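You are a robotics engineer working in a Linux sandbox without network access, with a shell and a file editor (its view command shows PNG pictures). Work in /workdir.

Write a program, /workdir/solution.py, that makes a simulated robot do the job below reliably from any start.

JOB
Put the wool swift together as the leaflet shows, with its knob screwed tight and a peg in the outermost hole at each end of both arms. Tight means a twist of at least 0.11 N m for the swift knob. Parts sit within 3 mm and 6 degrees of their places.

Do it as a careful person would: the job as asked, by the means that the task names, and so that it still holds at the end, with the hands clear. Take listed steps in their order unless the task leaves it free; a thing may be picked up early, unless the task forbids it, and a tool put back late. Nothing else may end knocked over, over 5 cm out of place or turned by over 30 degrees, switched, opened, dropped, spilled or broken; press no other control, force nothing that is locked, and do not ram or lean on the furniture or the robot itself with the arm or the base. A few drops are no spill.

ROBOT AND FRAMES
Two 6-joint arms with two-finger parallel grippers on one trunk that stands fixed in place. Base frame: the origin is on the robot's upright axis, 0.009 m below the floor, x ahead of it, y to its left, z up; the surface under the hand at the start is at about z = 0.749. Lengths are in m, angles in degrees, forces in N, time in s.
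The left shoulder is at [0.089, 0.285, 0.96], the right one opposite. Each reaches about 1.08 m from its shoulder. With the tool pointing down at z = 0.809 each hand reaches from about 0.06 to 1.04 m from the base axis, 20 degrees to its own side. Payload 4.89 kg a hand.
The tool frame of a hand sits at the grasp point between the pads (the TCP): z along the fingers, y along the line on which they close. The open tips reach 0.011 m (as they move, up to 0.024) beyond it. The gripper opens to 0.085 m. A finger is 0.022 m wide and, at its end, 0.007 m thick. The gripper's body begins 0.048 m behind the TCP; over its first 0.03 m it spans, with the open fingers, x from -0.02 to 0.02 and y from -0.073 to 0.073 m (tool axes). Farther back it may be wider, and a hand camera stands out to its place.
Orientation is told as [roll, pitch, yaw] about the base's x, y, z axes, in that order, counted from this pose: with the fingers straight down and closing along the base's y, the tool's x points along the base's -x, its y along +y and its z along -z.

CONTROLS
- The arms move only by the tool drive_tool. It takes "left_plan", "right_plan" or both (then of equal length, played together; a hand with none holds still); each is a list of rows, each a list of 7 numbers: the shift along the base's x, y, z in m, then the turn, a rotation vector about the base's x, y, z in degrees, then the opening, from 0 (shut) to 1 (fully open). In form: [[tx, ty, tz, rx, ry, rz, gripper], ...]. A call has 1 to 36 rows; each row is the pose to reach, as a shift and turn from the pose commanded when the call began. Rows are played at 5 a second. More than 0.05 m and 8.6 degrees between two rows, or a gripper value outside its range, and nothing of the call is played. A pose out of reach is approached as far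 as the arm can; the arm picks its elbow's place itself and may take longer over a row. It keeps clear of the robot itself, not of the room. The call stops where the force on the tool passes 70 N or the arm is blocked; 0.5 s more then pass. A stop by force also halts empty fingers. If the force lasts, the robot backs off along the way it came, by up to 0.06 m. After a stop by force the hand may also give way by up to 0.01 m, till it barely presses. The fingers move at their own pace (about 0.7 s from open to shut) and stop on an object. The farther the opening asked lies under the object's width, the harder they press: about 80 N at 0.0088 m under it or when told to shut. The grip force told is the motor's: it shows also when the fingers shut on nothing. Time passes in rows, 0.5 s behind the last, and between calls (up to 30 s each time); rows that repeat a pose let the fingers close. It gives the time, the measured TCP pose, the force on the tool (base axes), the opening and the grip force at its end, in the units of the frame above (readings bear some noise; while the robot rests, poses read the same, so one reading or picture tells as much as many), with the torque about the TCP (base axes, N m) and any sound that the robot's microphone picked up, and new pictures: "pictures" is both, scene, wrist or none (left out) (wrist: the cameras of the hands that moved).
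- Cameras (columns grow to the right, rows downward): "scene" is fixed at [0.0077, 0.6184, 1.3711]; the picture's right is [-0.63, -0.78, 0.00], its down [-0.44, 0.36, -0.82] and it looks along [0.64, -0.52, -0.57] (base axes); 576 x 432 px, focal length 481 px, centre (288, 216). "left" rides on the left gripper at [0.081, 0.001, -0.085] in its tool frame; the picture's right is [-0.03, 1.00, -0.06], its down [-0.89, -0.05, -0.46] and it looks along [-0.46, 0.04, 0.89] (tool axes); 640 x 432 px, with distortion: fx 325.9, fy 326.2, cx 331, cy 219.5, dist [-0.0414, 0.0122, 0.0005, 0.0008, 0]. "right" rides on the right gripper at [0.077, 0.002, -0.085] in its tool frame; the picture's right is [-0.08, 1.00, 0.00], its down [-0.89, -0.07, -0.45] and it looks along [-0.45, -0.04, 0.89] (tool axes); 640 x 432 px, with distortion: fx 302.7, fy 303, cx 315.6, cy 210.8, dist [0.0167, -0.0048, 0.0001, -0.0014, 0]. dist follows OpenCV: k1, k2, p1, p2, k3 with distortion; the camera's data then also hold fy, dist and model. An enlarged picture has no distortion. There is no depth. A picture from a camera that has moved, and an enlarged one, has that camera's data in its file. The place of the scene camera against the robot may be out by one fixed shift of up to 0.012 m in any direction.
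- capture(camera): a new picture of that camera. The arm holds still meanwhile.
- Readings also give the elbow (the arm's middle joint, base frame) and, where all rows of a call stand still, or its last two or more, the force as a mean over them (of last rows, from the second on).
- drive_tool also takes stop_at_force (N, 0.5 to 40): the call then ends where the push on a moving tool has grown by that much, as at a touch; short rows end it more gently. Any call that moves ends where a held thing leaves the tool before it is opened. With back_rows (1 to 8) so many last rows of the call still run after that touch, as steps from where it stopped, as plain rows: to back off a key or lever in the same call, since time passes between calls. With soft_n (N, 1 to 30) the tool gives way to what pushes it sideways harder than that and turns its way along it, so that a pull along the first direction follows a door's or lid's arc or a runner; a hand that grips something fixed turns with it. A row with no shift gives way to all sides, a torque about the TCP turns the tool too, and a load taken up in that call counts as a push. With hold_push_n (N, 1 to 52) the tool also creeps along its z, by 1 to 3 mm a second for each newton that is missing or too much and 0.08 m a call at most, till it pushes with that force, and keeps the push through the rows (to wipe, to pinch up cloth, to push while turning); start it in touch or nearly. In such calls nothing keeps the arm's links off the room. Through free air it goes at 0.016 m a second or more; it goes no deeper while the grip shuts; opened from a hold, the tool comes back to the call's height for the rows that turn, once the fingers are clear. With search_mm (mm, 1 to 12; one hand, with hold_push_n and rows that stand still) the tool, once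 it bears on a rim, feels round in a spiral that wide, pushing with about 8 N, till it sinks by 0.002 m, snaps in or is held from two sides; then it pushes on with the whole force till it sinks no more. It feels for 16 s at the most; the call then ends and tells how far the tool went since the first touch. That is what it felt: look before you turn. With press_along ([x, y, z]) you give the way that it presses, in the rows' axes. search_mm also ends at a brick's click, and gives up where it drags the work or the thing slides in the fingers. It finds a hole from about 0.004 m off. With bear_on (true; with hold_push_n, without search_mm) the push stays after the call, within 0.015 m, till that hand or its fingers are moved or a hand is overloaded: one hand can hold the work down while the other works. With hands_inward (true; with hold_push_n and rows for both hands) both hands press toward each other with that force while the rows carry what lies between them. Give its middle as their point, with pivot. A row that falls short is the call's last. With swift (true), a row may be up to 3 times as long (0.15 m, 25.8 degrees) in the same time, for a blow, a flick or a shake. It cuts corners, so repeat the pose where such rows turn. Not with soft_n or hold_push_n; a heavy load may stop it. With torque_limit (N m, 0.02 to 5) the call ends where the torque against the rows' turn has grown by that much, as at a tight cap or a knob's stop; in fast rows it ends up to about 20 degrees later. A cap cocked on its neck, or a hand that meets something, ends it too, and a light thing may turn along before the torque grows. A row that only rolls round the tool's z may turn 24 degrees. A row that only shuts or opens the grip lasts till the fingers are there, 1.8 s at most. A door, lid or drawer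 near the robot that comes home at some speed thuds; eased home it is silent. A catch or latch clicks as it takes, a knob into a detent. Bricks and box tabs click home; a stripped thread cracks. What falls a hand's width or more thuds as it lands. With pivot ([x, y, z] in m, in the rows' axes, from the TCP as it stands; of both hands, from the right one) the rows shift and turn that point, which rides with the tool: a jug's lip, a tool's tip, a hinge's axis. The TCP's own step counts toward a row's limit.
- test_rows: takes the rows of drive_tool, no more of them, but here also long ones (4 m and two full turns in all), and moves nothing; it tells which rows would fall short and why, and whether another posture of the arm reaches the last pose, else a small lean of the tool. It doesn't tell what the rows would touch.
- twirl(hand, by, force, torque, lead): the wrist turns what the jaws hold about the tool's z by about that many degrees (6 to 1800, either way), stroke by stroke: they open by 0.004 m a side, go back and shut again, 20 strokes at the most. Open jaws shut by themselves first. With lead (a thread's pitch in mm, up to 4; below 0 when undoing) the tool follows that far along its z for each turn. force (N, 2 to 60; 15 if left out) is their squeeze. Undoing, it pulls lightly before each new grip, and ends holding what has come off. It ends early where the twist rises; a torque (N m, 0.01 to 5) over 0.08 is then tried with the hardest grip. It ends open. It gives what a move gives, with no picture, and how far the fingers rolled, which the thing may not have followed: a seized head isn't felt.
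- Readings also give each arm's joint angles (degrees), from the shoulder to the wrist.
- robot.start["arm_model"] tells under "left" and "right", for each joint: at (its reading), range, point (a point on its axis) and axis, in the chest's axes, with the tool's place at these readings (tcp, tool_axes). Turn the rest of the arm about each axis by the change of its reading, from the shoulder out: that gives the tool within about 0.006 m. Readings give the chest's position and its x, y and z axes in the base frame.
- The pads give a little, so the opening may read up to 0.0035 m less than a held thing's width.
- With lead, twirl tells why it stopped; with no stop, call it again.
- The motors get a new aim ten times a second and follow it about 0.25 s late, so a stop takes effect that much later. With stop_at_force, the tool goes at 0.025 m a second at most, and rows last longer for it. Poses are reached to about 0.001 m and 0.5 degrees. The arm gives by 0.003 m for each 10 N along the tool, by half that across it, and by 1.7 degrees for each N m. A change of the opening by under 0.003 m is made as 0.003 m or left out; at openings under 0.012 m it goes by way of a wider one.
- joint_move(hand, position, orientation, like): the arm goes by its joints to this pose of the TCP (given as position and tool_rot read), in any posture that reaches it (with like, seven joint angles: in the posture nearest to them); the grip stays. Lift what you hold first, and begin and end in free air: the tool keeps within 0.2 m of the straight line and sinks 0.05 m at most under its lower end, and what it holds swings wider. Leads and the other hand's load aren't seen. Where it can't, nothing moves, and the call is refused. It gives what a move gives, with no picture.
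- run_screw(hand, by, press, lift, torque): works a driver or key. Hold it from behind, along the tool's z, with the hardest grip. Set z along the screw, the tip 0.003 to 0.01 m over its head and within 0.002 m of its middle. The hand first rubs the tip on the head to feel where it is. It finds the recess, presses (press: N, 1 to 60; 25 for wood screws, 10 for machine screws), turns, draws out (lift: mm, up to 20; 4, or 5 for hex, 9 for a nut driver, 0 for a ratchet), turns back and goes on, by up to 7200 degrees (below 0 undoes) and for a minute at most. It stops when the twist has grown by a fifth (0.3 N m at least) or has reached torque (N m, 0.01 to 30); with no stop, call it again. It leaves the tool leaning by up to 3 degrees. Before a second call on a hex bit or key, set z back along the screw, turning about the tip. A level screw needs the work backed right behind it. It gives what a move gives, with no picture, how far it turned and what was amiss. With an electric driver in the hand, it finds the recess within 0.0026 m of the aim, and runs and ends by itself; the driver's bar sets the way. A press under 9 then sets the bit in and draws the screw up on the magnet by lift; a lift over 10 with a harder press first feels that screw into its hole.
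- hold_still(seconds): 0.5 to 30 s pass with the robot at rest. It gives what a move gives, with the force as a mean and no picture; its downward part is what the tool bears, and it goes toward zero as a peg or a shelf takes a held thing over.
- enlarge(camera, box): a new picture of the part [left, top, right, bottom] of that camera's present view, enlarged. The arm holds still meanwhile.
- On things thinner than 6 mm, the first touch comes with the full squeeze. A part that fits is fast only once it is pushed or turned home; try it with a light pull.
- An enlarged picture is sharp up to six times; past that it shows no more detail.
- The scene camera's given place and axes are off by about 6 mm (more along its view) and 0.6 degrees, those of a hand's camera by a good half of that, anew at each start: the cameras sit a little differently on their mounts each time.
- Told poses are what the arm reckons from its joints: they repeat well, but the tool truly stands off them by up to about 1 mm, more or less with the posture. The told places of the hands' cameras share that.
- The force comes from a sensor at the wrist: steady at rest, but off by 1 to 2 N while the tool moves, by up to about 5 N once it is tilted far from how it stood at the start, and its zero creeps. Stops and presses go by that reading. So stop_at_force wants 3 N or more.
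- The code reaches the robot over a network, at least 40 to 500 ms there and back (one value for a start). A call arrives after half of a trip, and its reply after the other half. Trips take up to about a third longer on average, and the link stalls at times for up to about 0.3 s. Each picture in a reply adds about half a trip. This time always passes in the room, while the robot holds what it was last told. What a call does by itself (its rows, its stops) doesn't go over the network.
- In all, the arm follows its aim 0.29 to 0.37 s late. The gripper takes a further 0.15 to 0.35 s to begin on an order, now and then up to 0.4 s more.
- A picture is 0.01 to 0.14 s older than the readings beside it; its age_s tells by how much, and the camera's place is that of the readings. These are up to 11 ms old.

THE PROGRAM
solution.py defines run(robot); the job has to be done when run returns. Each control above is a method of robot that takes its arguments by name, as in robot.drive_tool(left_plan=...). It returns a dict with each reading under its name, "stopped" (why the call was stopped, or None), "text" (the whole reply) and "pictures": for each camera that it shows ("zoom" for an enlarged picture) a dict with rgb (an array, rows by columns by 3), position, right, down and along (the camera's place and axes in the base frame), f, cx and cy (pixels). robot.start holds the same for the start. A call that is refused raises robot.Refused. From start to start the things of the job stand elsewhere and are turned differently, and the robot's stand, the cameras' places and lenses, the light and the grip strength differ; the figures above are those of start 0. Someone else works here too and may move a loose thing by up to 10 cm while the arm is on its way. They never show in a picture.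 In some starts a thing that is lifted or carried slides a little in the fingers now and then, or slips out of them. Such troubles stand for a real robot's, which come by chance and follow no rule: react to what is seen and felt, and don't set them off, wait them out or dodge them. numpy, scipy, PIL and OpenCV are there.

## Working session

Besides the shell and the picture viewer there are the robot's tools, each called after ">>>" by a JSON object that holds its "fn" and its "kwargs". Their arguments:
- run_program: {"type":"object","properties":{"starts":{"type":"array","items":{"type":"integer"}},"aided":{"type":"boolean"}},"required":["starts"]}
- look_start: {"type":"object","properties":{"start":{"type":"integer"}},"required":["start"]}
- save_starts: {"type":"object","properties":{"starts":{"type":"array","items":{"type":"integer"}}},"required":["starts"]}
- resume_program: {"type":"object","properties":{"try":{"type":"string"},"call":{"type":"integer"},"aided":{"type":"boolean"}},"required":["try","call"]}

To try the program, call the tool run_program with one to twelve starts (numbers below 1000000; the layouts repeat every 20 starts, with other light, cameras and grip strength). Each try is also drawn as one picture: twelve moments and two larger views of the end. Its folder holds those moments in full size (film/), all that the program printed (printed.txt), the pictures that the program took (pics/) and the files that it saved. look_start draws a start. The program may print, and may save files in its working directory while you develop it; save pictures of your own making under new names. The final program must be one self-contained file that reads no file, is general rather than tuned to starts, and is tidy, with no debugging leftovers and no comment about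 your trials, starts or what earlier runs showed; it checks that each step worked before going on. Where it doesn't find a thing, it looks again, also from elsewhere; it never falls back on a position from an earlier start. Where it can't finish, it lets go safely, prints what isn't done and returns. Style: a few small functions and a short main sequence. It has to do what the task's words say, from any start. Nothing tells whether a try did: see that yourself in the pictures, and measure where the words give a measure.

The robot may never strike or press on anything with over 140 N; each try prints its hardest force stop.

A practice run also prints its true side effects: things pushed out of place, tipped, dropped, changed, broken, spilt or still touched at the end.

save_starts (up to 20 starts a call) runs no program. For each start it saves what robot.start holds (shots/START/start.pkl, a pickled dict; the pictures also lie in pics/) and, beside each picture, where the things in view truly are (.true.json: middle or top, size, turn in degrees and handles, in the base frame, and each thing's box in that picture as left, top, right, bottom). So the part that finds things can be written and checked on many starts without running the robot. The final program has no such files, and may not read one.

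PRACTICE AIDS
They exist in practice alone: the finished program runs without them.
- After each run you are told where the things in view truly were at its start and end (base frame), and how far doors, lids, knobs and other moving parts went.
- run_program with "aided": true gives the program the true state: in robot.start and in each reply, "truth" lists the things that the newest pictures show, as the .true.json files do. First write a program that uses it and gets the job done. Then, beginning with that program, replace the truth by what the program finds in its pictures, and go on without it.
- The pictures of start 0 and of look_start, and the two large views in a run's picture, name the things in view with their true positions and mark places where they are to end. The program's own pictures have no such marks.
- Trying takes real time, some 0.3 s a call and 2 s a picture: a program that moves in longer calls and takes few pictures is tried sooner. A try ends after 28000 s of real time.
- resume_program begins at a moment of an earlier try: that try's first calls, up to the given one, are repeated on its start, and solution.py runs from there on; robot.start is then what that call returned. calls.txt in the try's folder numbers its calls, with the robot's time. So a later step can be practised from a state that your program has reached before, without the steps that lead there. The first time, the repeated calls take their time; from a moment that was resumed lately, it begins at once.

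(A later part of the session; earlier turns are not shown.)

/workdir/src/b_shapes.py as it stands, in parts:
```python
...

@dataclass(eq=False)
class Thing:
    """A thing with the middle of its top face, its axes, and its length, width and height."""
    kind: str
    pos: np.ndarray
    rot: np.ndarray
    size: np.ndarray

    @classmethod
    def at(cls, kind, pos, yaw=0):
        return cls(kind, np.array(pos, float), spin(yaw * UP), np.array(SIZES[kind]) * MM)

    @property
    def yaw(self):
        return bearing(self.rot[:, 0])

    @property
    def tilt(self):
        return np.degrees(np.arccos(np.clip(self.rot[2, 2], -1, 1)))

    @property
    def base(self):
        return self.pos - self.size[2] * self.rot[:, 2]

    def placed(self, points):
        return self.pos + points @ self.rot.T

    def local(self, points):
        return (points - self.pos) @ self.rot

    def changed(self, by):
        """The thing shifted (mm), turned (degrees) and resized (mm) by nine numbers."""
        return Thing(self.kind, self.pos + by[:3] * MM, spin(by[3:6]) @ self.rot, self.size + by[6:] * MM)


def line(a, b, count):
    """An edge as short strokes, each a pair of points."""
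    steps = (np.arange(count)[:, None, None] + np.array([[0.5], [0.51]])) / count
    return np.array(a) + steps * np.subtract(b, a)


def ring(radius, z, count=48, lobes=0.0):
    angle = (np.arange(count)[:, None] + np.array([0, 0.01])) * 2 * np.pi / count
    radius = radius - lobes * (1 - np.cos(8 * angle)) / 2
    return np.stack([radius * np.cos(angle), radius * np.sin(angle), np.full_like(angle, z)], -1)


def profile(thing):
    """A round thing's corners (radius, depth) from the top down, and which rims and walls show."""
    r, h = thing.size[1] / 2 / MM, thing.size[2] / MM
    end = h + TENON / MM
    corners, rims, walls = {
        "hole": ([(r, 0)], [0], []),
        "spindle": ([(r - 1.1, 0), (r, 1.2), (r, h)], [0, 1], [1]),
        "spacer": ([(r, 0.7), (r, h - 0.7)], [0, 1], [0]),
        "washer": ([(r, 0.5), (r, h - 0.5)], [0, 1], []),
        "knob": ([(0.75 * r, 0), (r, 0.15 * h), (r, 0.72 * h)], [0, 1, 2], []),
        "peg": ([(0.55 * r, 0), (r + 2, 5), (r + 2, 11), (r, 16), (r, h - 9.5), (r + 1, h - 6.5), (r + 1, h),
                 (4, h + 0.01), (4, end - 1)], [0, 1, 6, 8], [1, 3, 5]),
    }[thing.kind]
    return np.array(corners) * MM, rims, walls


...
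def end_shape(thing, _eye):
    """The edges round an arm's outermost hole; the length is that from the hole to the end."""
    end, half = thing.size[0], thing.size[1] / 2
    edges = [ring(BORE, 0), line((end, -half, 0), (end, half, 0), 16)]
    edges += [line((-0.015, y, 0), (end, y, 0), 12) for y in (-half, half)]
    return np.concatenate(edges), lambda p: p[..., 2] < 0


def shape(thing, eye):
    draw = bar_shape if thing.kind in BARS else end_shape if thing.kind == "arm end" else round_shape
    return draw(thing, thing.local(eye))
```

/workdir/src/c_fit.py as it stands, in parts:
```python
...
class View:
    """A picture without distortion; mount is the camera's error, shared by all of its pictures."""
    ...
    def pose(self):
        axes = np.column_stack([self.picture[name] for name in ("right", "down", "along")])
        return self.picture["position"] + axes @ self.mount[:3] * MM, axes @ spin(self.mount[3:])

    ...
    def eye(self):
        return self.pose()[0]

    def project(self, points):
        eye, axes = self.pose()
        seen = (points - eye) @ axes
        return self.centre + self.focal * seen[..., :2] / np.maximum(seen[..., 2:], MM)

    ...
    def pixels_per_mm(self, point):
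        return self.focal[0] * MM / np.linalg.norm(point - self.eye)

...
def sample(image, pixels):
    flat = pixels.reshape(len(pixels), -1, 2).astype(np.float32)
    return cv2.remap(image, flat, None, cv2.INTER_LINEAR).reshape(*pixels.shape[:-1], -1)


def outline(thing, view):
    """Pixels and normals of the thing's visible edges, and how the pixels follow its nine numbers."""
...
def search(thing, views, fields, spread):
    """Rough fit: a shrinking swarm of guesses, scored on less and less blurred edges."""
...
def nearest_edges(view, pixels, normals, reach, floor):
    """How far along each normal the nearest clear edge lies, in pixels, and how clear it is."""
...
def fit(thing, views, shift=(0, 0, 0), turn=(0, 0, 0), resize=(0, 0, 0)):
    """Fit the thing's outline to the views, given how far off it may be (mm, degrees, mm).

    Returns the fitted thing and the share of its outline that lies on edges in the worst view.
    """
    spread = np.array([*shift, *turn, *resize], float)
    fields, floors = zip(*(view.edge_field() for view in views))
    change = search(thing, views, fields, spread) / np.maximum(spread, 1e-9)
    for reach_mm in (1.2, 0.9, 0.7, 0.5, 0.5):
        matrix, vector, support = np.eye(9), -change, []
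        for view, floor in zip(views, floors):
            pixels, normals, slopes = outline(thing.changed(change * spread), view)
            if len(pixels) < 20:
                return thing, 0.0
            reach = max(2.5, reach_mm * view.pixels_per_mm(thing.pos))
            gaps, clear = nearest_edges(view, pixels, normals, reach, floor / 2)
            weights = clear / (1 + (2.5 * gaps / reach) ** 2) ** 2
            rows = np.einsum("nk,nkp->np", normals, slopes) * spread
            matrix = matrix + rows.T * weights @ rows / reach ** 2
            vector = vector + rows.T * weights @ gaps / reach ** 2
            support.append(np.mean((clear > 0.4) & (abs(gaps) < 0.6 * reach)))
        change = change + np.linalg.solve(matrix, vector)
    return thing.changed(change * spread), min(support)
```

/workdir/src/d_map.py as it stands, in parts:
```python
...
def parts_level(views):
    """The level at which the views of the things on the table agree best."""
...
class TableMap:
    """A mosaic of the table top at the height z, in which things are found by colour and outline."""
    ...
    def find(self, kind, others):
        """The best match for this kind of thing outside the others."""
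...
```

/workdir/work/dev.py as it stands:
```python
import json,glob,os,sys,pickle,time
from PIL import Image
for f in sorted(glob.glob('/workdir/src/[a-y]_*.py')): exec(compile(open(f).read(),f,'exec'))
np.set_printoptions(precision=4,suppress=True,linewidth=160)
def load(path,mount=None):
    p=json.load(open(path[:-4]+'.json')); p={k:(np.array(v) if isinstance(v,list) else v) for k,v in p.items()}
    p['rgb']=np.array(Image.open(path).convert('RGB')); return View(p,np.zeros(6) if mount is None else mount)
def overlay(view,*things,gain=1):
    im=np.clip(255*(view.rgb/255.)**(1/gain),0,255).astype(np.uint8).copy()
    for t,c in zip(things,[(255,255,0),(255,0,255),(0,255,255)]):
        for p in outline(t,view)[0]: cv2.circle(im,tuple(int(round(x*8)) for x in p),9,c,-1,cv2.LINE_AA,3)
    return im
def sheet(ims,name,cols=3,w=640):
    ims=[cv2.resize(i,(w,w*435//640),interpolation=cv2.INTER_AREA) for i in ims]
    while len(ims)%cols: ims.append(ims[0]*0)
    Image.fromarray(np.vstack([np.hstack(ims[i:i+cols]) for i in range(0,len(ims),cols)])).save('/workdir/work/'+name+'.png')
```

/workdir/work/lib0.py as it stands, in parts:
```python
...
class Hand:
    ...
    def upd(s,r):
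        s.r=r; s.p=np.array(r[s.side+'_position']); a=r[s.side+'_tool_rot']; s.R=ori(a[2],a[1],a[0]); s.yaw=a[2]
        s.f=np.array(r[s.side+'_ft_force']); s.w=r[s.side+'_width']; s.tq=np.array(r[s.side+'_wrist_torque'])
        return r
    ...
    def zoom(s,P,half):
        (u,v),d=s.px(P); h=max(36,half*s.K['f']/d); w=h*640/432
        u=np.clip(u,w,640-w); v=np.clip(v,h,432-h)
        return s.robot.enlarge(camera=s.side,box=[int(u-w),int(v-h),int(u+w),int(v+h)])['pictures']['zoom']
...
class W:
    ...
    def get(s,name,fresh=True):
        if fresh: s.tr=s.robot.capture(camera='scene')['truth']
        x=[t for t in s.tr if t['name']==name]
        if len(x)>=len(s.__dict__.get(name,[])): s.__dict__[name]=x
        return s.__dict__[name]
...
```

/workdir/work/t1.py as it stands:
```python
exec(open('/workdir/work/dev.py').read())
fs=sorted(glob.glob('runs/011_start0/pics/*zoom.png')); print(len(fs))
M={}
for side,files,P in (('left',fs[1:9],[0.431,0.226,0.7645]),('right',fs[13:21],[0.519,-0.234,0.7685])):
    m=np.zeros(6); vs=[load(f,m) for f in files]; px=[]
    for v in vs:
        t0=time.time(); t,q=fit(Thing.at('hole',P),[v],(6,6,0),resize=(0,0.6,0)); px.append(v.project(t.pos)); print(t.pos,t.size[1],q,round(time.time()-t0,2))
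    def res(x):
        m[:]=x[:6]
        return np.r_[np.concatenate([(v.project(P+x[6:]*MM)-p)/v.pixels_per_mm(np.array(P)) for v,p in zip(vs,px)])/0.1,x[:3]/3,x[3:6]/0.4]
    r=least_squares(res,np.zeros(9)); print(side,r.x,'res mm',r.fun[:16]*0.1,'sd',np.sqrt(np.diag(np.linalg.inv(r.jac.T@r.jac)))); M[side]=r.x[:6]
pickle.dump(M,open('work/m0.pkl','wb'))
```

View /workdir/work/o.png

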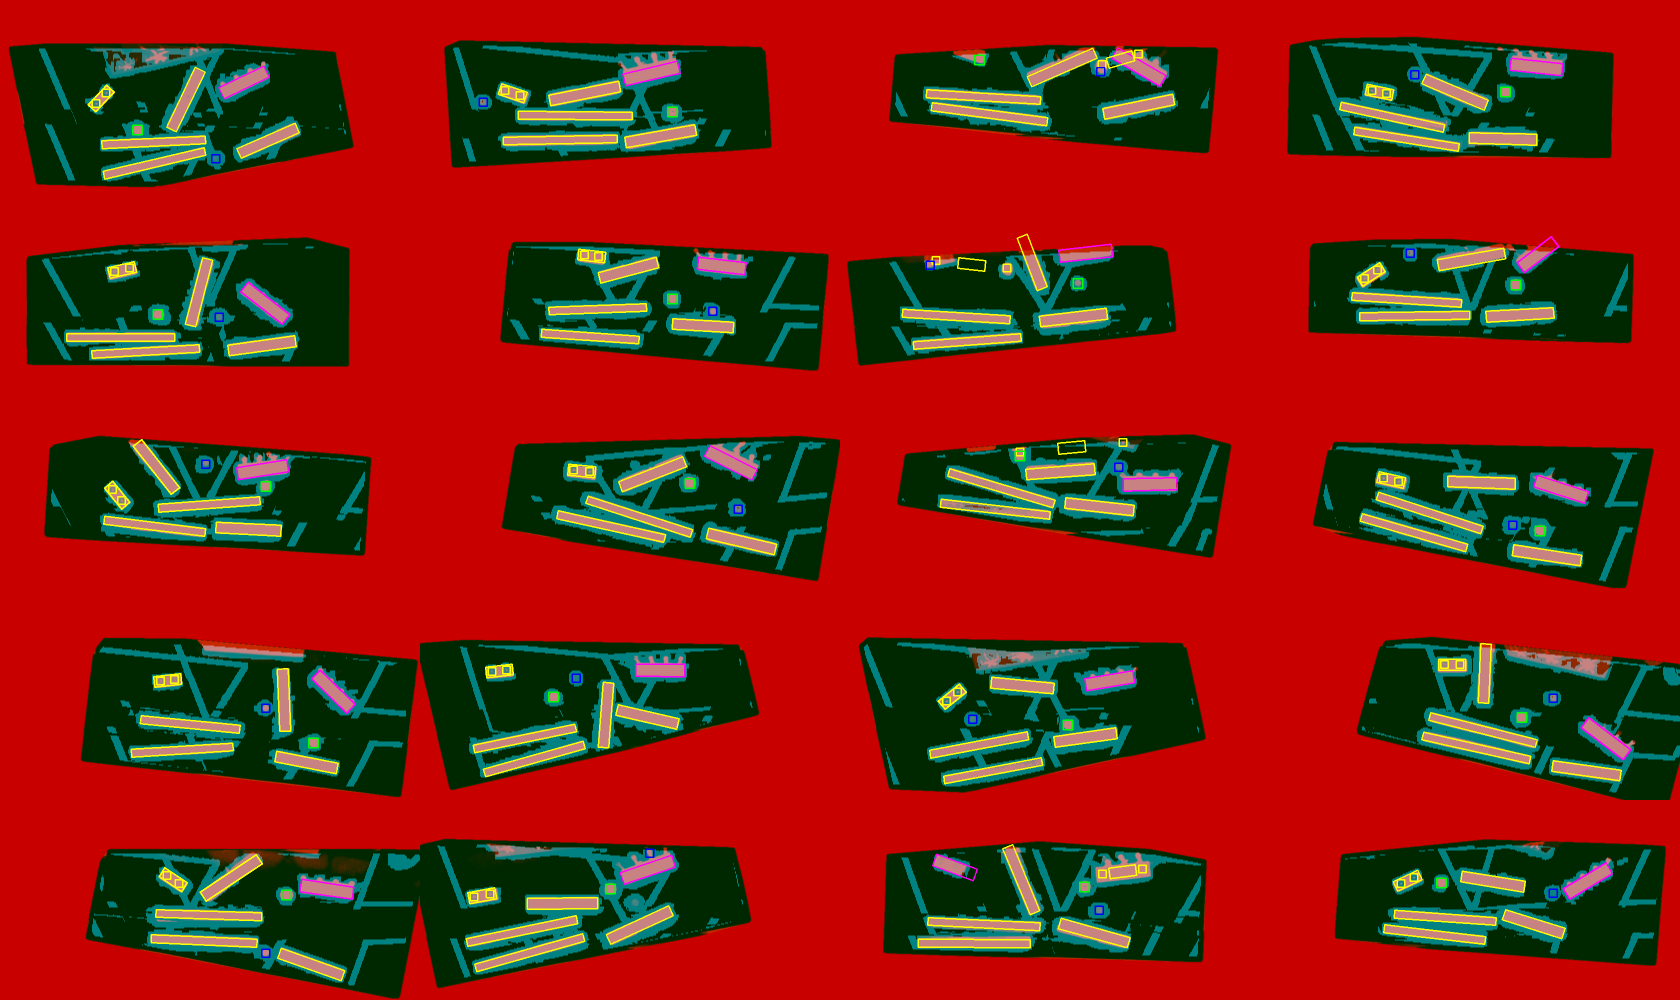

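```bash
cd /workdir && sed -n '/^def run/,$p' runs/011_start0/solution.py; python3 work/t1.py | grep -v '^\['; sed -n '/^def run/,$p' runs/009_start0/solution.py; cat runs/009_start0/log.txt | cut -c1-190 | tail -50
```

```text
def run(robot):
    L=Hand(robot,'left'); R=Hand(robot,'right'); D={'survey':[],'cal':[],'close':[]}
    tr={}
    def note(r):
        for t in r['truth']:
            if t not in tr.setdefault(t['name'],[]): tr[t['name']].append(t)
    note(robot.start)
    for x,y in ((0.46,0.15),(0.46,-0.15),(0.70,-0.15),(0.70,0.15)):
        r=both(robot,L,R,np.array([x,y+0.3,1.12]),np.array([x,y-0.3,1.12]),pictures='wrist'); note(r)
        for s in ('left','right'): D['survey'].append((s,r['pictures'][s]))
    D['truth']=tr
    top=lambda t: np.array([*t['centre'][:2],t['foot_top_z'][1]])
    if 'wool swift leaflet' in tr:
        c=np.array(tr['wool swift leaflet'][0]['centre'])
        both(robot,L,R,np.array([0.55,max(c[1],-0.1),1.15]),np.array([0.5,-0.6,1.1]))
        L.go(R=ori(0,-35)); D['leaflet']=L.zoom(c,0.15); L.go(R=ori())
    for H,O,name in ((L,R,'swift arm'),(R,L,'swift cross foot')):
        O.go([0.45,0.65 if O is L else -0.65,1.1],ori(),settle=0)
        P=top([t for t in tr[name] if t['tilt']>90][-1])
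        for (roll,pitch,yaw),(au,av,d) in [((0,0,0),(0,-10,0.45)),((0,0,0),(35,-10,0.30)),((0,0,0),(-35,-10,0.30)),((0,0,0),(0,-25,0.22)),((0,0,90),(0,-15,0.23)),((0,0,-90),(0,-15,0.23)),((25,0,0),(0,-20,0.26)),((-25,0,0),(0,-20,0.26))]:
            Rt=ori(yaw,pitch,roll); a=np.array([np.tan(np.radians(au)),np.tan(np.radians(av)),1]); a*=d/np.linalg.norm(a)
            H.go(P-Rt@(H.cam_t+H.cam_R@a),Rt)
            D['cal'].append((H.side,P,H.zoom(P,0.025)))
        S=top(tr['swift spindle foot'][-1])
        for y in (-0.045,0.045):
            H.go(S+[0.045,y,0.06],ori()); D['close'].append((H.side,'tip',S,H.zoom(S,0.012)))
        names=['swift washer','swift spacer'] if H is L else ['swift knob','swift peg']
        for n in names:
            P=top(tr[n][-1])
            if H is L and P[1]<-0.25: continue
            H.go([P[0]+0.03,P[1],max(S[2]+0.06,P[2]+0.05)],ori()); D['close'].append((H.side,n,P,H.zoom(P,0.035)))
    note(robot.capture(camera='scene'))
    z=robot.enlarge(camera='left',box=[100,100,172,172]); D['sq']=z['pictures']['zoom']['rgb'].shape
    pickle.dump(D,open('data.pkl','wb'))
24
left [-0.8177  4.6562 -1.1051 -0.0359  0.4248  0.4681 -0.002  -1.0441 -0.6099] res mm [ 0.1335  0.0281 -0.0329 -0.0343 -0.0779 -0.0244  0.1596  0.137   0.0478  0.1135  0.0109 -0.088  -0.101   0.3725 -0.1217 -0.4973] sd [0.1392 0.158  0.1626 0.0293 0.0259 0.0203 0.0483 0.0496 0.1563]
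right [-2.4098 -2.2428 -2.0956 -0.2079  0.1989 -0.2635 -0.5926 -0.0059 -6.6382] res mm [-0.0458  0.0052  0.0435  0.0238  0.0257  0.0149 -0.0745  0.0416  0.1319 -0.0514 -0.0062  0.0795 -0.0083  0.0681 -0.0802 -0.1953] sd [0.1588 1.2933 2.5639 0.0296 0.0293 0.0205 0.0398 0.0442 2.8536]
def run(robot):
    import sys
    out=open('log.txt','w'); old=sys.stdout; sys.stdout=out
    L=Hand(robot,'left'); R=Hand(robot,'right'); w=W(robot)
    def show():
        w.get('x')
        print([[(t['centre'],t['yaw'],t['tilt']) for t in w.get(n,False)][0] for n in ('swift spindle foot','swift arm','swift knob')])
    def roll(a,step,**kw):
        n=int(np.ceil(abs(a)/step))
        return R.upd(robot.drive_tool(right_plan=[[0,0,0,0,0,a*(i+1)/n,R.open] for i in range(n)],**kw))
    R.go(R.p-0.025*Z,step=0.002,stop_at_force=4); R.say('touch'); show()
    a=-150
    for i in range(10):
        y0=R.r['right_joint angles'][6]
        r=roll(a,8.4,hold_push_n=20,torque_limit=0.08); R.say('turn %.0f'%(r['right_joint angles'][6]-y0)); show()
        if i==0: print(r['text'][-500:])
        p=R.p.copy()
        R.go(p+0.005*Z); R.say('unload')
        R.go(open=0.045/0.085,settle=1)
        roll(150-R.yaw,23); R.say('back'); R.go(p,ori(150)); R.go(open=0,settle=2); R.say('shut'); a=-300
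        if r['stopped']: break
    print(r['stopped'])
    for i in range(36):
        r=roll(-3,1.5,hold_push_n=45); print(R.yaw,R.p,R.f,R.tq,R.w,{k:v for k,v in r.items() if not k.startswith(('left','right','chest')) and k not in('text','time_s','truth','pictures')})
        if i%6==0: show()
    sys.stdout=old
back right t 391.5 p [0.6858 0.0987 0.8519] rot [-0.1, 0.2, 149.6] F [ 0.3  0.3 -0.4] T [-0.03  0.03  0.01] w 0.0448 g 0.0 stop 
shut right t 394.7 p [0.686  0.0982 0.8583] rot [-0.2, 0.1, 149.9] F [1.2 1.8 0.3] T [ 0.01 -0.06 -0.01] w 0.0296 g 75.6 stop 
turn 238 right t 402.2 p [0.6862 0.0985 0.8574] rot [-0.1, 0.1, -88.6] F [-0.1  0.7  0.2] T [-0.09 -0.04 -0.05] w 0.0296 g 75.6 stop stopped in row 31 (right hand): the torque grew by the am
[([0.686, 0.099, 0.794], 16.0, 0), ([0.686, 0.099, 0.814], -32.0, 0), ([0.686, 0.099, 0.839], -21.0, 0)]
unload right t 403.6 p [0.6862 0.0991 0.8599] rot [-0.1, 0.1, -88.3] F [ 0.   0.2 -6. ] T [-0.03 -0.01  0.01] w 0.0296 g 75.7 stop 
back right t 408.6 p [0.6862 0.0988 0.8618] rot [0.1, 0.1, 149.9] F [ 0.2  0.7 -0.1] T [-0.09  0.02  0.  ] w 0.0448 g 0.1 stop 
shut right t 411.8 p [0.6864 0.0992 0.8581] rot [-0.3, 0.1, 150.1] F [0.5 0.5 0.4] T [-0.02  0.05 -0.01] w 0.032 g 79.7 stop 
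stopped in row 31 (right hand): the torque grew by the amount asked; the commanded pose is now the measured one
147.6 [0.6865 0.0993 0.8581] [-1.8 -0.1 21.8] [-0.19  0.15  0.13] 0.032 {'stopped': None}
[([0.687, 0.099, 0.794], 16.0, 0), ([0.686, 0.099, 0.814], -32.0, 0), ([0.687, 0.099, 0.839], -23.0, 0)]
143.9 [0.6869 0.0989 0.854 ] [-4.2 -1.4 32.4] [-0.22  0.12 -0.07] 0.03 {'stopped': None}
141.3 [0.6869 0.0989 0.8537] [-7.4 -4.5 44.2] [-0.23  0.22  0.11] 0.03 {'stopped': None}
138.3 [0.687  0.0989 0.8535] [-8.2 -4.1 44.4] [-0.26  0.16  0.12] 0.0296 {'stopped': None}
135.2 [0.6869 0.099  0.8534] [-6.7 -4.  44. ] [-0.24  0.37  0.14] 0.0296 {'stopped': None}
132.3 [0.687  0.0989 0.8531] [-8.1 -4.3 45.8] [-0.25  0.18  0.15] 0.0296 {'stopped': None}
129.3 [0.687  0.0989 0.8529] [-6.9 -3.8 44.8] [-0.3   0.29  0.16] 0.0296 {'stopped': None}
[([0.687, 0.1, 0.794], 16.0, 0), ([0.687, 0.099, 0.814], -32.0, 0), ([0.687, 0.1, 0.839], -28.0, 0)]
126.5 [0.687  0.0991 0.8526] [-7.  -4.1 44.2] [-0.25  0.27  0.16] 0.0296 {'stopped': None}
124.3 [0.6869 0.0989 0.8516] [-7.1 -4.4 43.9] [-0.21  0.27  0.67] 0.03 {'stopped': None}
121.3 [0.6875 0.0999 0.8511] [-5.7 -2.1 43.7] [-0.22  0.15  0.78] 0.03 {'stopped': None}
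118.5 [0.688  0.1002 0.8503] [-4.1 -1.4 44.1] [-0.19  0.21  0.9 ] 0.0304 {'stopped': None}
115.8 [0.6889 0.1006 0.8499] [-3.2  0.  44.7] [-0.1   0.25  0.91] 0.0304 {'stopped': None}
112.7 [0.6891 0.1006 0.8494] [-1.1 -0.9 44.7] [-0.16  0.22  0.9 ] 0.0304 {'stopped': None}
[([0.689, 0.101, 0.794], 6.0, 0), ([0.689, 0.101, 0.814], -40.0, 0), ([0.689, 0.101, 0.839], -42.0, 0)]
109.9 [0.6892 0.1006 0.8492] [-2.  -1.5 44.9] [-0.13  0.04  0.93] 0.0304 {'stopped': None}
106.7 [0.6892 0.1006 0.8492] [-1.8 -1.  45.2] [-0.17  0.06  0.81] 0.0304 {'stopped': None}
103.8 [0.6892 0.1006 0.8492] [-2.2 -1.9 45. ] [-0.12  0.07  0.81] 0.0304 {'stopped': None}
100.9 [0.6894 0.1007 0.8492] [-1.8 -1.8 45. ] [-0.11  0.05  0.85] 0.0304 {'stopped': None}
97.8 [0.6894 0.1005 0.8492] [ 0.7  0.7 45.1] [-0.18  0.11  0.97] 0.0304 {'stopped': None}
94.8 [0.6896 0.1005 0.8492] [-2.1 -1.8 45.1] [-0.13  0.05  0.82] 0.0304 {'stopped': None}
[([0.69, 0.101, 0.794], -12.0, 0), ([0.689, 0.101, 0.814], -49.0, 0), ([0.69, 0.101, 0.839], -60.0, 0)]
91.9 [0.6896 0.1002 0.8491] [-1.6 -0.9 45.1] [-0.19  0.08  0.99] 0.0304 {'stopped': None}
88.9 [0.6897 0.1    0.849 ] [ 0.6  0.3 44.3] [-0.13  0.12  1.02] 0.0304 {'stopped': None}
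85.9 [0.6898 0.0999 0.849 ] [-2.1 -1.7 44.7] [-0.14  0.05  0.88] 0.0304 {'stopped': None}
83.1 [0.6896 0.1    0.849 ] [-2.1 -1.6 44.7] [-0.1   0.06  1.05] 0.0304 {'stopped': None}
79.7 [0.6898 0.1001 0.849 ] [-1.5 -0.9 44.9] [-0.15  0.07  0.86] 0.0304 {'stopped': None}
77.0 [0.6898 0.0999 0.849 ] [ 1.7 -1.2 46.6] [-0.09  0.07  1.03] 0.0304 {'stopped': None}
[([0.69, 0.101, 0.794], -30.0, 0), ([0.689, 0.101, 0.814], -50.0, 0), ([0.69, 0.101, 0.839], -78.0, 0)]
74.1 [0.6896 0.0999 0.849 ] [-2.2 -2.  45.1] [-0.1   0.1   0.99] 0.0304 {'stopped': None}
70.9 [0.6897 0.1001 0.849 ] [ 0.6 -2.4 44.8] [-0.09  0.14  1.03] 0.0304 {'stopped': None}
68.2 [0.6897 0.1    0.849 ] [-2.5 -2.2 45.1] [-0.09  0.03  1.02] 0.0304 {'stopped': None}
64.9 [0.6897 0.0998 0.849 ] [-0.4 -2.5 45. ] [-0.11  0.03  1.04] 0.0304 {'stopped': None}
61.6 [0.6896 0.1003 0.849 ] [-2.8 -1.4 44.7] [-0.21 -0.12  0.96] 0.0304 {'stopped': None}
59.0 [0.6897 0.0999 0.849 ] [ 0.  -2.6 44.9] [-0.13  0.01  1.04] 0.0304 {'stopped': None}
[([0.69, 0.101, 0.794], -48.0, 0), ([0.689, 0.101, 0.814], -51.0, 1), ([0.69, 0.101, 0.839], -96.0, 0)]
55.7 [0.6899 0.1001 0.849 ] [ 2.  -0.2 44. ] [-0.13 -0.01  0.99] 0.0304 {'stopped': None}
52.9 [0.6897 0.1    0.849 ] [ 1.6 -0.8 44.2] [-0.31 -0.06  1.02] 0.0304 {'stopped': None}
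50.1 [0.6899 0.1    0.8489] [ 1.   1.7 43.6] [-0.38 -0.06  1.01] 0.0304 {'stopped': None}
46.9 [0.6898 0.0999 0.8489] [ 0.9 -0.5 44.7] [-0.28 -0.22  1.04] 0.0304 {'stopped': None}
43.9 [0.69   0.1001 0.8489] [-0.4  1.1 44. ] [-0.29 -0.19  0.91] 0.0304 {'stopped': None}
```

```bash
cd /workdir && python3 - <<'E'
exec(open('/workdir/work/dev.py').read())
fs=sorted(glob.glob('runs/011_start0/pics/*zoom.png'))
for i,f in enumerate(fs):
    v=load(f); print(i,f[-14:],v.picture['position'],v.picture['along'],v.picture['f'])
E
cat runs/011_start0/calls.txt | tail -32 | cut -c1-200
```

```text
0 s/009_zoom.png [0.4342 0.2018 1.1707] [ 0.8869  0.036  -0.4606] 816.3
1 s/014_zoom.png [0.2964 0.207  1.1916] [ 0.4618  0.0357 -0.8863] 1957.8
2 s/016_zoom.png [0.3521 0.0448 0.9898] [ 0.461   0.0355 -0.8867] 1855.0
3 s/019_zoom.png [0.3615 0.3857 1.0089] [ 0.4629  0.0319 -0.8858] 1840.8
4 s/021_zoom.png [0.4221 0.2144 0.9828] [ 0.4623  0.0317 -0.8862] 1678.4
5 s/024_zoom.png [0.4424 0.1765 0.988 ] [-0.0386  0.465  -0.8844] 1917.1
6 s/026_zoom.png [0.5127 0.2126 0.9879] [-0.4614  0.0698 -0.8844] 1941.9
7 s/029_zoom.png [0.3971 0.1054 0.9918] [ 0.4621  0.407  -0.7879] 1929.4
8 s/031_zoom.png [0.3973 0.3228 1.0027] [ 0.4627 -0.3414 -0.8181] 1932.4
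9 s/034_zoom.png [0.6507 0.0565 0.9831] [ 0.459   0.0328 -0.8879] 1924.8
10 s/036_zoom.png [0.6506 0.1453 0.9829] [ 0.4643  0.0386 -0.8848] 1900.5
11 s/038_zoom.png [0.6607 0.4183 0.9827] [ 0.4592  0.0389 -0.8874] 1307.3
12 s/041_zoom.png [0.5125 0.2936 0.983 ] [ 0.4591  0.039  -0.8875] 1236.6
13 s/045_zoom.png [ 0.391  -0.2226  1.1994] [ 0.4455 -0.0413 -0.8943] 1812.6
14 s/047_zoom.png [ 0.4356 -0.3986  1.0051] [ 0.4486 -0.032  -0.8932] 1830.7
15 s/050_zoom.png [ 0.4619 -0.0579  1.004 ] [ 0.447  -0.0374 -0.8938] 1841.9
16 s/052_zoom.png [ 0.5131 -0.2336  0.9885] [ 0.4478 -0.037  -0.8934] 1733.9
17 s/055_zoom.png [ 0.5144 -0.2794  0.9929] [ 0.0371  0.446  -0.8942] 1812.6
18 s/057_zoom.png [ 0.5955 -0.2325  0.9945] [-0.4412  0.0145 -0.8973] 1811.3
19 s/059_zoom.png [ 0.5953 -0.231   0.9943] [-0.4415  0.0146 -0.8972] 1811.3
20 s/062_zoom.png [ 0.5962 -0.2289  0.9941] [-0.4464  0.0045 -0.8948] 1829.3
21 s/064_zoom.png [ 0.5961 -0.2276  0.994 ] [-0.4466  0.0047 -0.8948] 1846.2
22 s/066_zoom.png [ 0.5975 -0.2236  0.9939] [-0.4466  0.0007 -0.8948] 1821.4
23 s/068_zoom.png [ 0.5968 -0.221   0.9945] [-0.4403 -0.0082 -0.8978] 1659.8
26 46.1 s drive_tool
27 46.2 s enlarge
28 47.9 s drive_tool
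29 48.0 s enlarge
30 50.5 s drive_tool
31 50.7 s enlarge
32 52.7 s drive_tool
33 52.9 s enlarge
34 55.7 s drive_tool
35 58.7 s drive_tool
36 58.9 s enlarge
37 61.1 s drive_tool
38 61.3 s enlarge
39 63.9 s drive_tool
40 64.0 s enlarge
41 66.2 s drive_tool
42 66.4 s enlarge
43 69.9 s drive_tool
44 70.0 s enlarge
45 73.5 s drive_tool
46 73.7 s enlarge
47 74.7 s drive_tool
48 74.8 s enlarge
49 75.9 s drive_tool
50 76.0 s enlarge
51 77.1 s drive_tool
52 77.3 s enlarge
53 78.3 s drive_tool
54 78.5 s enlarge
55 79.5 s drive_tool
56 79.7 s enlarge
57 80.8 s drive_tool
```

```bash
cd /workdir && df -h . | tail -1 && cat > src/a_head.py <<'E'
"""Put the wool swift together: feet, spacer, washer, arms, washer, knob and four pegs.

The hand cameras map the table. Each part is measured by fitting its outline to close-ups, where
it lies and again in the fingers, and is then lowered under a force guard. Units: m, degrees, N.
"""
from dataclasses import dataclass, replace
from itertools import product

import cv2
import numpy as np
from scipy import ndimage
from scipy.optimize import least_squares
from scipy.spatial import cKDTree
from scipy.spatial.transform import Rotation

MM = 0.001
UP = np.array([0.0, 0.0, 1.0])
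FULL_OPENING = 0.085
FINGER_TIP = 0.024      # how far the tips reach beyond the TCP
BORE = 4.4 * MM         # radius of the holes
TENON = 14 * MM         # length of a peg's thin end
PITCH = 1.25 * MM       # of the spindle's thread

# Rough length, width and height of each thing in mm; the cameras measure the actual ones.
SIZES = {
    "spindle foot": (255, 43, 20), "cross foot": (255, 43, 20),
    "lower arm": (415, 31, 16), "upper arm": (415, 31, 16), "arm end": (20, 31, 16),
    "spacer": (38, 38, 33), "washer": (31, 31, 5), "knob": (33, 33, 22), "peg": (12, 12, 93),
    "spindle": (8, 8, 70), "hole": (9, 9, 1),
    "peg block": (196, 49, 23), "washer rest": (108, 43, 15),
}
FEET, ARMS = ("spindle foot", "cross foot"), ("lower arm", "upper arm")
BARS = FEET + ARMS


class Trouble(Exception):
    """A step did not work as it should."""


def wrap(angle, period=360):
    return (angle + period / 2) % period - period / 2


def spin(vector):
    return Rotation.from_rotvec(vector, degrees=True).as_matrix()


def axes(roll, pitch, yaw):
    return Rotation.from_euler("xyz", [roll, pitch, yaw], degrees=True).as_matrix()


def heading(yaw):
    return spin(yaw * UP)[:, 0]


def bearing(vector):
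    return np.degrees(np.arctan2(vector[1], vector[0]))


def span(vectors):
    """Level length."""
    return np.hypot(vectors[..., 0], vectors[..., 1])


def box_points(low, high, pitch=6 * MM):
    sides = [np.linspace(a, b, int(np.ceil((b - a) / pitch)) + 1) for a, b in zip(low, high)]
    return np.stack(np.meshgrid(*sides), -1).reshape(-1, 3)

E
python3 - <<'E'
import re
p='/workdir/src/b_shapes.py'; s=open(p).read()
a=s.index('@dataclass'); b=s.index('def line(')
s=s[:a]+'''@dataclass(eq=False)
class Thing:
    """A thing with the middle of its top face, its axes, and its length, width and height."""
    kind: str
    pos: np.ndarray
    rot: np.ndarray
    size: np.ndarray = None

    @classmethod
    def at(cls, kind, pos, yaw=0):
        return cls(kind, np.array(pos, float), spin(yaw * UP), np.array(SIZES[kind]) * MM)

    @property
    def yaw(self):
        return bearing(self.rot[:, 0])

    @property
    def tilt(self):
        return np.degrees(np.arccos(np.clip(self.rot[2, 2], -1, 1)))

    @property
    def bottom(self):
        return self.pos[2] - self.size[2] - TENON * (self.kind == "peg")

    def placed(self, points):
        return self.pos + points @ self.rot.T

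    def local(self, points):
        return (points - self.pos) @ self.rot

    def turned(self, angle):
        return replace(self, rot=spin(angle * UP) @ self.rot)

    def raised(self, height):
        return replace(self, pos=self.pos + height * UP)

    def moved_with(self, before, after):
        """The thing as it rides along with another one."""
        return replace(self, pos=after.placed(before.local(self.pos)), rot=after.rot @ before.rot.T @ self.rot)

    def changed(self, by):
        """The thing shifted (mm) and turned (degrees) in its own axes and resized (mm) by nine numbers."""
        return Thing(self.kind, self.placed(by[:3] * MM), self.rot @ spin(by[3:6]), self.size + by[6:] * MM)

    def bulk(self):
        """Points that fill the thing."""
        points = box_points(self.size * (-0.5, -0.5, -1), self.size * (0.5, 0.5, 0))
        return self.placed(points[span(points) < self.size[0] / 2 + 3 * MM])


'''+s[b:]
s=s.replace('"spindle": ([(r - 1.1, 0), (r, 1.2), (r, h)], [0, 1], [1])','"spindle": ([(r - 1.1, 0), (r, 1.2), (r, 10)], [0, 1], [1])')
s=s.replace('''    edges = [ring(BORE, 0), line((end, -half, 0), (end, half, 0), 16)]
    edges += [line((-0.015, y, 0), (end, y, 0), 12) for y in (-half, half)]''','''    edges = [ring(BORE, 0), line((end, -half, 0), (end, half, 0), 16)]
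    edges += [line((-0.025, y, 0), (end, y, 0), 16) for y in (-half, half)]''')
open(p,'w').write(s)
p='/workdir/src/c_fit.py'; s=open(p).read()
s=s.replace('''        axes = np.column_stack([self.picture[name] for name in ("right", "down", "along")])
        return self.picture["position"] + axes @ self.mount[:3] * MM, axes @ spin(self.mount[3:])''','''        told = np.column_stack([self.picture[name] for name in ("right", "down", "along")])
        return self.picture["position"] + told @ self.mount[:3] * MM, told @ spin(self.mount[3:])''')
s=s.replace('''        eye, axes = self.pose()
        seen = (points - eye) @ axes''','''        eye, rot = self.pose()
        seen = (points - eye) @ rot''')
s=s.replace('''    return cv2.remap(image, flat, None, cv2.INTER_LINEAR).reshape(*pixels.shape[:-1], -1)''','''    values = cv2.remap(image, flat, None, cv2.INTER_LINEAR, borderMode=cv2.BORDER_REPLICATE)
    return values.reshape(*pixels.shape[:-1], -1)''')
a=s.index('    change = search(')
s=s[:a]+'''    change = search(thing, views, fields, spread)
    thing, change = thing.changed(change), change / np.maximum(spread, 1e-9)
    for reach_mm in (1.2, 0.9, 0.7, 0.5, 0.5):
        matrix, vector, support = np.eye(9), -change, []
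        for view, floor in zip(views, floors):
            pixels, normals, slopes = outline(thing, view)
            if len(pixels) < 20:
                return thing, 0.0
            reach = max(2.5, reach_mm * view.pixels_per_mm(thing.pos))
            gaps, clear = nearest_edges(view, pixels, normals, reach, floor / 2)
            weights = clear / (1 + (2.5 * gaps / reach) ** 2) ** 2
            rows = np.einsum("nk,nkp->np", normals, slopes) * spread
            matrix = matrix + rows.T * weights @ rows / reach ** 2
            vector = vector + rows.T * weights @ gaps / reach ** 2
            support.append(np.mean((clear > 0.4) & (abs(gaps) < 0.6 * reach)))
        step = np.linalg.solve(matrix, vector)
        thing, change = thing.changed(step * spread), change + step
    return thing, min(support)

'''
open(p,'w').write(s)
E
cat > src/e_hand.py <<'E'

# ---------------------------------------------------------------- hands

LENS = np.array([-0.08, 0.0, 0.085])    # roughly, in the tool's axes, whose z is taken to point up


class Hand:
    """An arm with its gripper and camera, and the thing that it holds."""

    def __init__(self, robot, side):
        self.robot, self.side = robot, side
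        self.shoulder = np.add(robot.start["arm_model"][side]["point"][0], robot.start["chest position"])
        self.sign = np.sign(self.shoulder[1])
        self.mount, self.opening, self.held = np.zeros(6), FULL_OPENING, None
        self.read(robot.start)
        self.first_tool, self.first_view = self.tool, View(robot.start["pictures"][side], self.mount)

    def read(self, reply):
        pos, rot, self.width, self.force, self.torque = (np.array(reply[f"{self.side}_{name}"]) for name in (
            "position", "tool_rot", "width", "ft_force", "wrist_torque"))
        tool = Thing("tool", pos, axes(*rot))
        self.held, self.tool = self.held and self.held.moved_with(self.tool, tool), tool

    def spare_reach(self, places):
        """How much farther out than these places the tool could go, pointing down."""
        wrist_height = places[..., 2] + 0.242 - self.shoulder[2]
        return np.hypot(np.sqrt(0.817 ** 2 - wrist_height ** 2) + 0.1, 0.133) - 0.006 - span(places - self.shoulder)

    def easy_yaw(self, pos):
        """The tool's yaw at this place with the wrist in the middle of its range."""
        out = pos - self.shoulder
        return bearing(out) + self.sign * np.degrees(np.arcsin(0.133 / span(out)))

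    def coordinates(self, tool):
        roll, pitch, yaw = Rotation.from_matrix(tool.rot).as_euler("xyz", degrees=True)
        middle = self.easy_yaw(tool.pos)
        return np.array([*tool.pos, roll, pitch, middle + np.clip(wrap(yaw - middle), -174, 174)])

    def drive(self, rows, **options):
        """Play rows of shifts and turns, and tell whether they were stopped."""
        plan = [[*map(float, row), float(self.opening / FULL_OPENING)] for row in rows]
        reply = self.robot.drive_tool(**{f"{self.side}_plan": plan}, **options)
        self.read(reply)
        if self.held and self.width < 0.7 * self.held.size[1]:
            lost, self.held = self.held, None
            raise Trouble(f"the {lost.kind} slipped out of the fingers")
        return bool(reply["stopped"])

    def go(self, tool, step=0.04, **options):
        """Move straight to a pose, bending the way inwards where it would lead out of reach."""
        start, end = self.coordinates(self.tool), self.coordinates(tool)
        count = int(max(np.linalg.norm((end - start)[:3]) / step, np.linalg.norm((end - start)[3:]) / 7.5)) + 1
        way = np.linspace(start, end, count + 1)[[*range(count + 1), count]]
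        out = (way[1:, :3] - self.shoulder) * (1, 1, 0)
        way[1:, :3] += out * (np.minimum(self.spare_reach(way[1:, :3]), 0) / span(out))[:, None]
        per_call = 36 if abs(end - start)[5] < 160 else 20
        for first in range(0, count + 1, per_call):
            leg = way[first:first + per_call + 1]
            turns = Rotation.from_euler("xyz", leg[:, 3:], degrees=True)
            rows = np.hstack([leg[:, :3] - leg[0, :3], (turns * turns[0].inv()).as_rotvec(degrees=True)])
            if self.drive(rows[1:], **options):
                if "stop_at_force" not in options:
                    raise Trouble(f"the {self.side} hand was blocked")
                return True
        return False

    def feel_to(self, tool, force=5, step=0.003):
        """Move slowly to a pose, and tell whether something was touched on the way."""
        return self.go(tool, step, stop_at_force=force)

    def swing(self, angle, about, step, **options):
        """Turn about an upright axis through a point."""
        angles = np.linspace(0, angle, int(abs(angle) / step) + 2)[1:]
        pivot = ((about - self.tool.pos) * (1, 1, 0)).tolist()
        return self.drive(np.outer(angles, np.eye(6)[5]), pivot=pivot, **options)

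    def set_opening(self, opening):
        self.opening, self.held = min(opening, FULL_OPENING), None
        self.drive(np.zeros((4, 6)))

    def shut_on(self, thing):
        self.set_opening(0)
        if abs(self.width - grip_width(thing)) > 4.5 * MM:
            raise Trouble(f"the fingers did not close on the {thing.kind}")
        self.held = thing.moved_with(grip_pose(thing), self.tool)

    def rise(self, z):
        if self.tool.pos[2] < z - 0.003:
            self.go(self.tool.raised(z - self.tool.pos[2]), 0.025)

    def park(self):
        home = Thing("tool", np.array([0.42, 0.6 * self.sign, 1.08]), np.eye(3))
        if np.linalg.norm(home.pos - self.tool.pos) > 0.02:
            self.rise(1.03)
            self.go(home)

    def look(self, point, radius):
        """A close-up of a point and what lies round it."""
        point = self.first_tool.placed(self.tool.local(point))
        middle = np.array(self.first_view.rgb.shape[1::-1]) / 2
        half = middle * np.clip(radius / MM * self.first_view.pixels_per_mm(point) / middle[1], 1 / 6, 1)
        centre = np.clip(self.first_view.project(point), half, 2 * middle - half)
        box = [int(value) for value in (*(centre - half), *(centre + half))]
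        return View(self.robot.enlarge(camera=self.side, box=box)["pictures"]["zoom"], self.mount)

    def overview(self):
        """The camera's whole picture, down to where the fingers begin."""
        view = View(self.robot.capture(camera=self.side)["pictures"][self.side], self.mount)
        tips = self.tool.placed(np.array([(-0.012, y, -0.015) for y in (-0.05, 0.05)]))
        view.rgb = view.rgb[:int(view.project(tips)[:, 1].min())]
        return view


def grip_width(thing):
    return thing.size[1] + {"peg": 4 * MM, "knob": -2 * MM}.get(thing.kind, 0)


def grip_pose(thing):
    """The tool as it holds a thing across its y axis. Bars are held beside their middle."""
    if thing.kind == "peg":
        height = -12 * MM
    else:
        height = FINGER_TIP - thing.size[2] + {"washer": -1, "spacer": 12, "knob": 4.5}.get(thing.kind, 3.5) * MM
    return Thing("tool", thing.placed(np.array([0.043 * (thing.kind in BARS), 0, height])), thing.rot)


def gripper_bulk(thing):
    """Points that fill the opened gripper round a thing, with the camera and its line of sight."""
    half, tool = grip_width(thing) / 2 + 0.008, grip_pose(thing)
    boxes = [((-0.011, -half - 0.008, -FINGER_TIP), (0.011, half + 0.008, 0.014)),
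             ((-0.015, -half - 0.026, 0.02), (0.015, half + 0.026, 0.048)),
             ((-0.03, -0.07, 0.055), (0.03, 0.07, 0.09)), ((-0.11, -0.03, 0.068), (-0.04, 0.03, 0.09))]
    points = tool.placed(np.concatenate([box_points(low, high, 0.011) for low, high in boxes]))
    return np.concatenate([points, np.linspace(thing.pos, tool.placed(LENS), 12)])


def viewpoint(point, rot, distance, side):
    """A tool pose from which the camera sees a point past the fingers, from that far above it."""
    return Thing("tool", point + rot @ ((-0.3 * distance, side, distance) - LENS), rot)


def calibrate(hand, hole):
    """Find how the camera sits on the hand from looks at one hole, and return the hole's place."""
    views, pixels = [], []

    def misses(values):
        hand.mount[:] = values[:6]
        place = hole.pos + values[6:] * MM
        gaps = [(view.project(place) - pixel) / view.pixels_per_mm(place) for view, pixel in zip(views, pixels)]
        return np.concatenate([np.ravel(gaps) / 0.12, values / (3, 3, 3, 0.4, 0.4, 0.4, 8, 8, 8)])
    values = np.zeros(9)
    for roll, yaw, distance, side in ((0, 0, 0.42, 0), (0, 0, 0.27, 0.16), (-25, 0, 0.29, 0), (0, 85, 0.24, 0),
                                      (0, 0, 0.23, 0), (0, -85, 0.24, 0), (25, 0, 0.29, 0), (0, 0, 0.27, -0.16)):
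        guess = replace(hole, pos=hole.pos + values[6:] * MM)
        hand.go(viewpoint(guess.pos, axes(roll, 0, yaw), distance, side))
        views.append(hand.look(guess.pos, 0.03))
        found, support = fit(guess, views[-1:], shift=(4, 4, 0), resize=(0, 0.4, 0))
        if support < 0.6:
            raise Trouble("the hole on which the camera is checked was not seen")
        pixels.append(views[-1].project(found.pos))
        values = least_squares(misses, values).x
    if abs(misses(values)[:-9]).max() > 10:
        raise Trouble("the looks on which the camera is checked did not agree")
    return hole.pos + values[6:] * MM

E
```

```text
/dev/vda        252G  2.0G   80G   3% /
```

```bash
cd /workdir && sed -i 's/shift=(4, 4, 0), resize=(0, 0.4, 0)/shift=(6, 6, 0), resize=(0, 0.4, 0)/' src/e_hand.py && cat > src/z_debug.py <<'E'


# ================================================================ development only
import pickle, time, traceback
np.set_printoptions(precision=4, suppress=True, linewidth=200)
_log = open("log.txt", "w"); _rec = {"fits": [], "surveys": []}
def log(*a): print(*a, file=_log, flush=True)
def _meta(v): return ({k: x for k, x in v.picture.items() if k != "rgb"}, v.mount.copy(), len(v.rgb))
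def _t(t): return (t.kind, t.pos.copy(), t.rot.copy(), t.size.copy())
_fit = fit
def fit(thing, views, **kw):
    t, q = _fit(thing, views, **kw)
    log("  FIT %d %s n=%d q=%.2f" % (len(_rec["fits"]), thing.kind, len(views), q), t.pos, "d", np.round(thing.local(t.pos) * 1000, 1),
        "r", np.round(Rotation.from_matrix(thing.rot.T @ t.rot).as_rotvec(degrees=True), 1), "size", np.round(t.size * 1000, 1))
    _rec["fits"].append((_t(thing), [_meta(v) for v in views], kw, _t(t), q, traceback.extract_stack()[-2].name))
    return t, q
_drive = Hand.drive
def _logged_drive(self, rows, **kw):
    try: return _drive(self, rows, **kw)
    finally:
        r = self.reply
        log("%4d %6.1f %s n=%d" % (self.robot.calls, r["time_s"], self.side[0], len(rows)), self.tool.pos, r[self.side + "_tool_rot"], "w%.1f" % (self.width * 1000), "F", self.force, "Tz", self.torque[2],
            {k: v for k, v in kw.items() if k != "pivot"} or "", (r["stopped"] or "")[:110])
Hand.drive = _logged_drive
_read = Hand.read
def _kept_read(self, reply): self.reply = reply; _read(self, reply)
Hand.read = _kept_read
_map_init = TableMap.__init__
def _kept_map(self, views, z): _rec["surveys"].append(([_meta(v) for v in views], z)); _map_init(self, views, z)
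TableMap.__init__ = _kept_map
_calibrate = calibrate
def calibrate(hand, hole):
    p = _calibrate(hand, hole); log("CAL", hand.side, hand.mount, p); return p
class _Counted:
    def __init__(self, robot): self.r, self.calls, self.start, self.Refused = robot, 0, robot.start, robot.Refused
    def __getattr__(self, name):
        def call(**kw):
            self.calls += 1
            return getattr(self.r, name)(**kw)
        return call
_run = run
def run(robot):
    t0 = time.time(); robot = _Counted(robot)
    try: _run(robot)
    finally:
        pickle.dump(_rec, open("rec.pkl", "wb")); print("calls", robot.calls, "real %.0f s" % (time.time() - t0), "cpu %.0f" % time.process_time())
E
cat > work/collect.py <<'E'

def survey_views(hands, shift=0.0):
    views = []
    for hand in hands:
        hand.park()
    for hand in hands:
        for x, y, pitch in ((0.46, 0.45, 6), (0.46, 0.15, 6), (0.62, 0.15, 0), (0.76, 0.15, -14), (0.76, 0.45, -14), (0.62, 0.45, 0)):
            hand.go(Thing("tool", np.array([x, y * hand.sign + shift, 1.14]), axes(0, pitch, 0)))
            views.append(hand.overview())
        hand.park()
    return views

def run(robot):
    hands = [Hand(robot, "left"), Hand(robot, "right")]
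    views = survey_views(hands)
    m = TableMap(views, parts_level(views) - 0.012)
    arms = [m.find("upper arm", [])]; arms.append(m.find("upper arm", arms))
    holes = [arm.placed(np.array([end * 0.452 * arm.size[0], 0, 0])) for arm in arms for end in (-1, 1)]
    tops = []
    for hand in hands:
        hole = min(holes, key=lambda h: abs(span(h - hand.shoulder) - 0.6))
        tops.append(calibrate(hand, Thing.at("hole", hole))[2]); hand.park()
    print("level", m.z, np.array(tops) - 0.016)
    m = TableMap(views, np.mean(tops) - 0.016); th = []
    for k in ['upper arm','upper arm','cross foot','cross foot','peg block','washer','washer','spacer','knob']:
        th.append(m.find(k, th))
    block = th.pop(4)
    th += [Thing.at("peg", block.placed(np.array([f * block.size[0], 0, 0.093])), block.yaw + 30) for f in (-0.375, 0.125)]
    for t in sorted(th, key=lambda t: t.pos[1]):
        hand, other = sorted(hands, key=lambda h: -h.spare_reach(t.pos))
        other.park()
        if abs(wrap(t.yaw - hand.easy_yaw(t.pos))) > 90: t = t.turned(180)
        vs = []
        d = m.z + 0.165 + 0.085 - t.pos[2]
        for side in (-1, 1):
            hand.go(viewpoint(t.pos, t.rot, d, side * 0.28 * d))
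            vs.append(hand.look(t.pos - t.size[2] / 2 * UP, 0.05 if t.kind in BARS else 0.035))
        for kind in (FEET if t.kind in FEET else ARMS if t.kind in ARMS else [t.kind]):
            fit(replace(t, kind=kind), vs, shift=(5, 4, 3), turn=(0, 0, 1.5 if kind in BARS else 15 * (kind == "knob")), resize=(0, 0.05 * SIZES[kind][1], 0.05 * SIZES[kind][2]))
    for hand in hands: hand.park()
E
cat src/[a-e]_*.py work/collect.py src/z_debug.py > solution.py && python3 -m pyflakes solution.py 2>&1 | head
```

```text
python3.13: No module named pyflakes
```

>>> {"fn": "run_program", "kwargs": {"starts": [0], "aided": true}}

```text
start 0: the program ran to its end; ended at 181 s after 108 calls; force stops 0; side effects: none; picture: runs/014_start0/film.png
truly, at the start (base frame, m): swift spindle foot middle [0.688, 0.1, 0.794], turned -26.0 degrees; swift cross foot middle [0.519, -0.234, 0.759], turned -66.0 degrees; swift spacer middle [0.565, 0.293, 0.765], turned -63.0 degrees; swift arm middle [0.518, 0.228, 0.757], turned -87.0 degrees; swift arm middle [0.431, 0.226, 0.757], turned -77.0 degrees; swift washer middle [0.67, 0.458, 0.767], turned 47.0 degrees; swift washer middle [0.713, 0.418, 0.767], turned -151.0 degrees; swift peg middle [0.72, -0.071, 0.81], turned 72.0 degrees; swift peg middle [0.742, -0.115, 0.81], turned 171.0 degrees; swift peg middle [0.764, -0.159, 0.81], turned 30.0 degrees; swift peg middle [0.785, -0.202, 0.81], turned -33.0 degrees; swift knob middle [0.448, -0.024, 0.76], turned -113.0 degrees; swift peg block middle [0.753, -0.137, 0.76], turned -64.0 degrees; washer rest middle [0.691, 0.438, 0.759], turned -43.0 degrees
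truly, at the end (base frame, m): swift spindle foot middle [0.688, 0.1, 0.794], turned -26.0 degrees; swift cross foot middle [0.519, -0.234, 0.759], turned -66.0 degrees; swift spacer middle [0.565, 0.293, 0.765], turned -63.0 degrees; swift arm middle [0.518, 0.228, 0.757], turned -87.0 degrees; swift arm middle [0.431, 0.226, 0.757], turned -77.0 degrees; swift washer middle [0.67, 0.458, 0.767], turned 47.0 degrees; swift washer middle [0.713, 0.418, 0.767], turned -151.0 degrees; swift peg middle [0.72, -0.071, 0.81], turned 72.0 degrees; swift peg middle [0.742, -0.115, 0.81], turned 171.0 degrees; swift peg middle [0.764, -0.159, 0.81], turned 30.0 degrees; swift peg middle [0.785, -0.202, 0.81], turned -33.0 degrees; swift knob middle [0.448, -0.024, 0.76], turned -113.0 degrees
level 0.748 [0.7488 0.7481]
calls 108 real 123 s cpu 23
```

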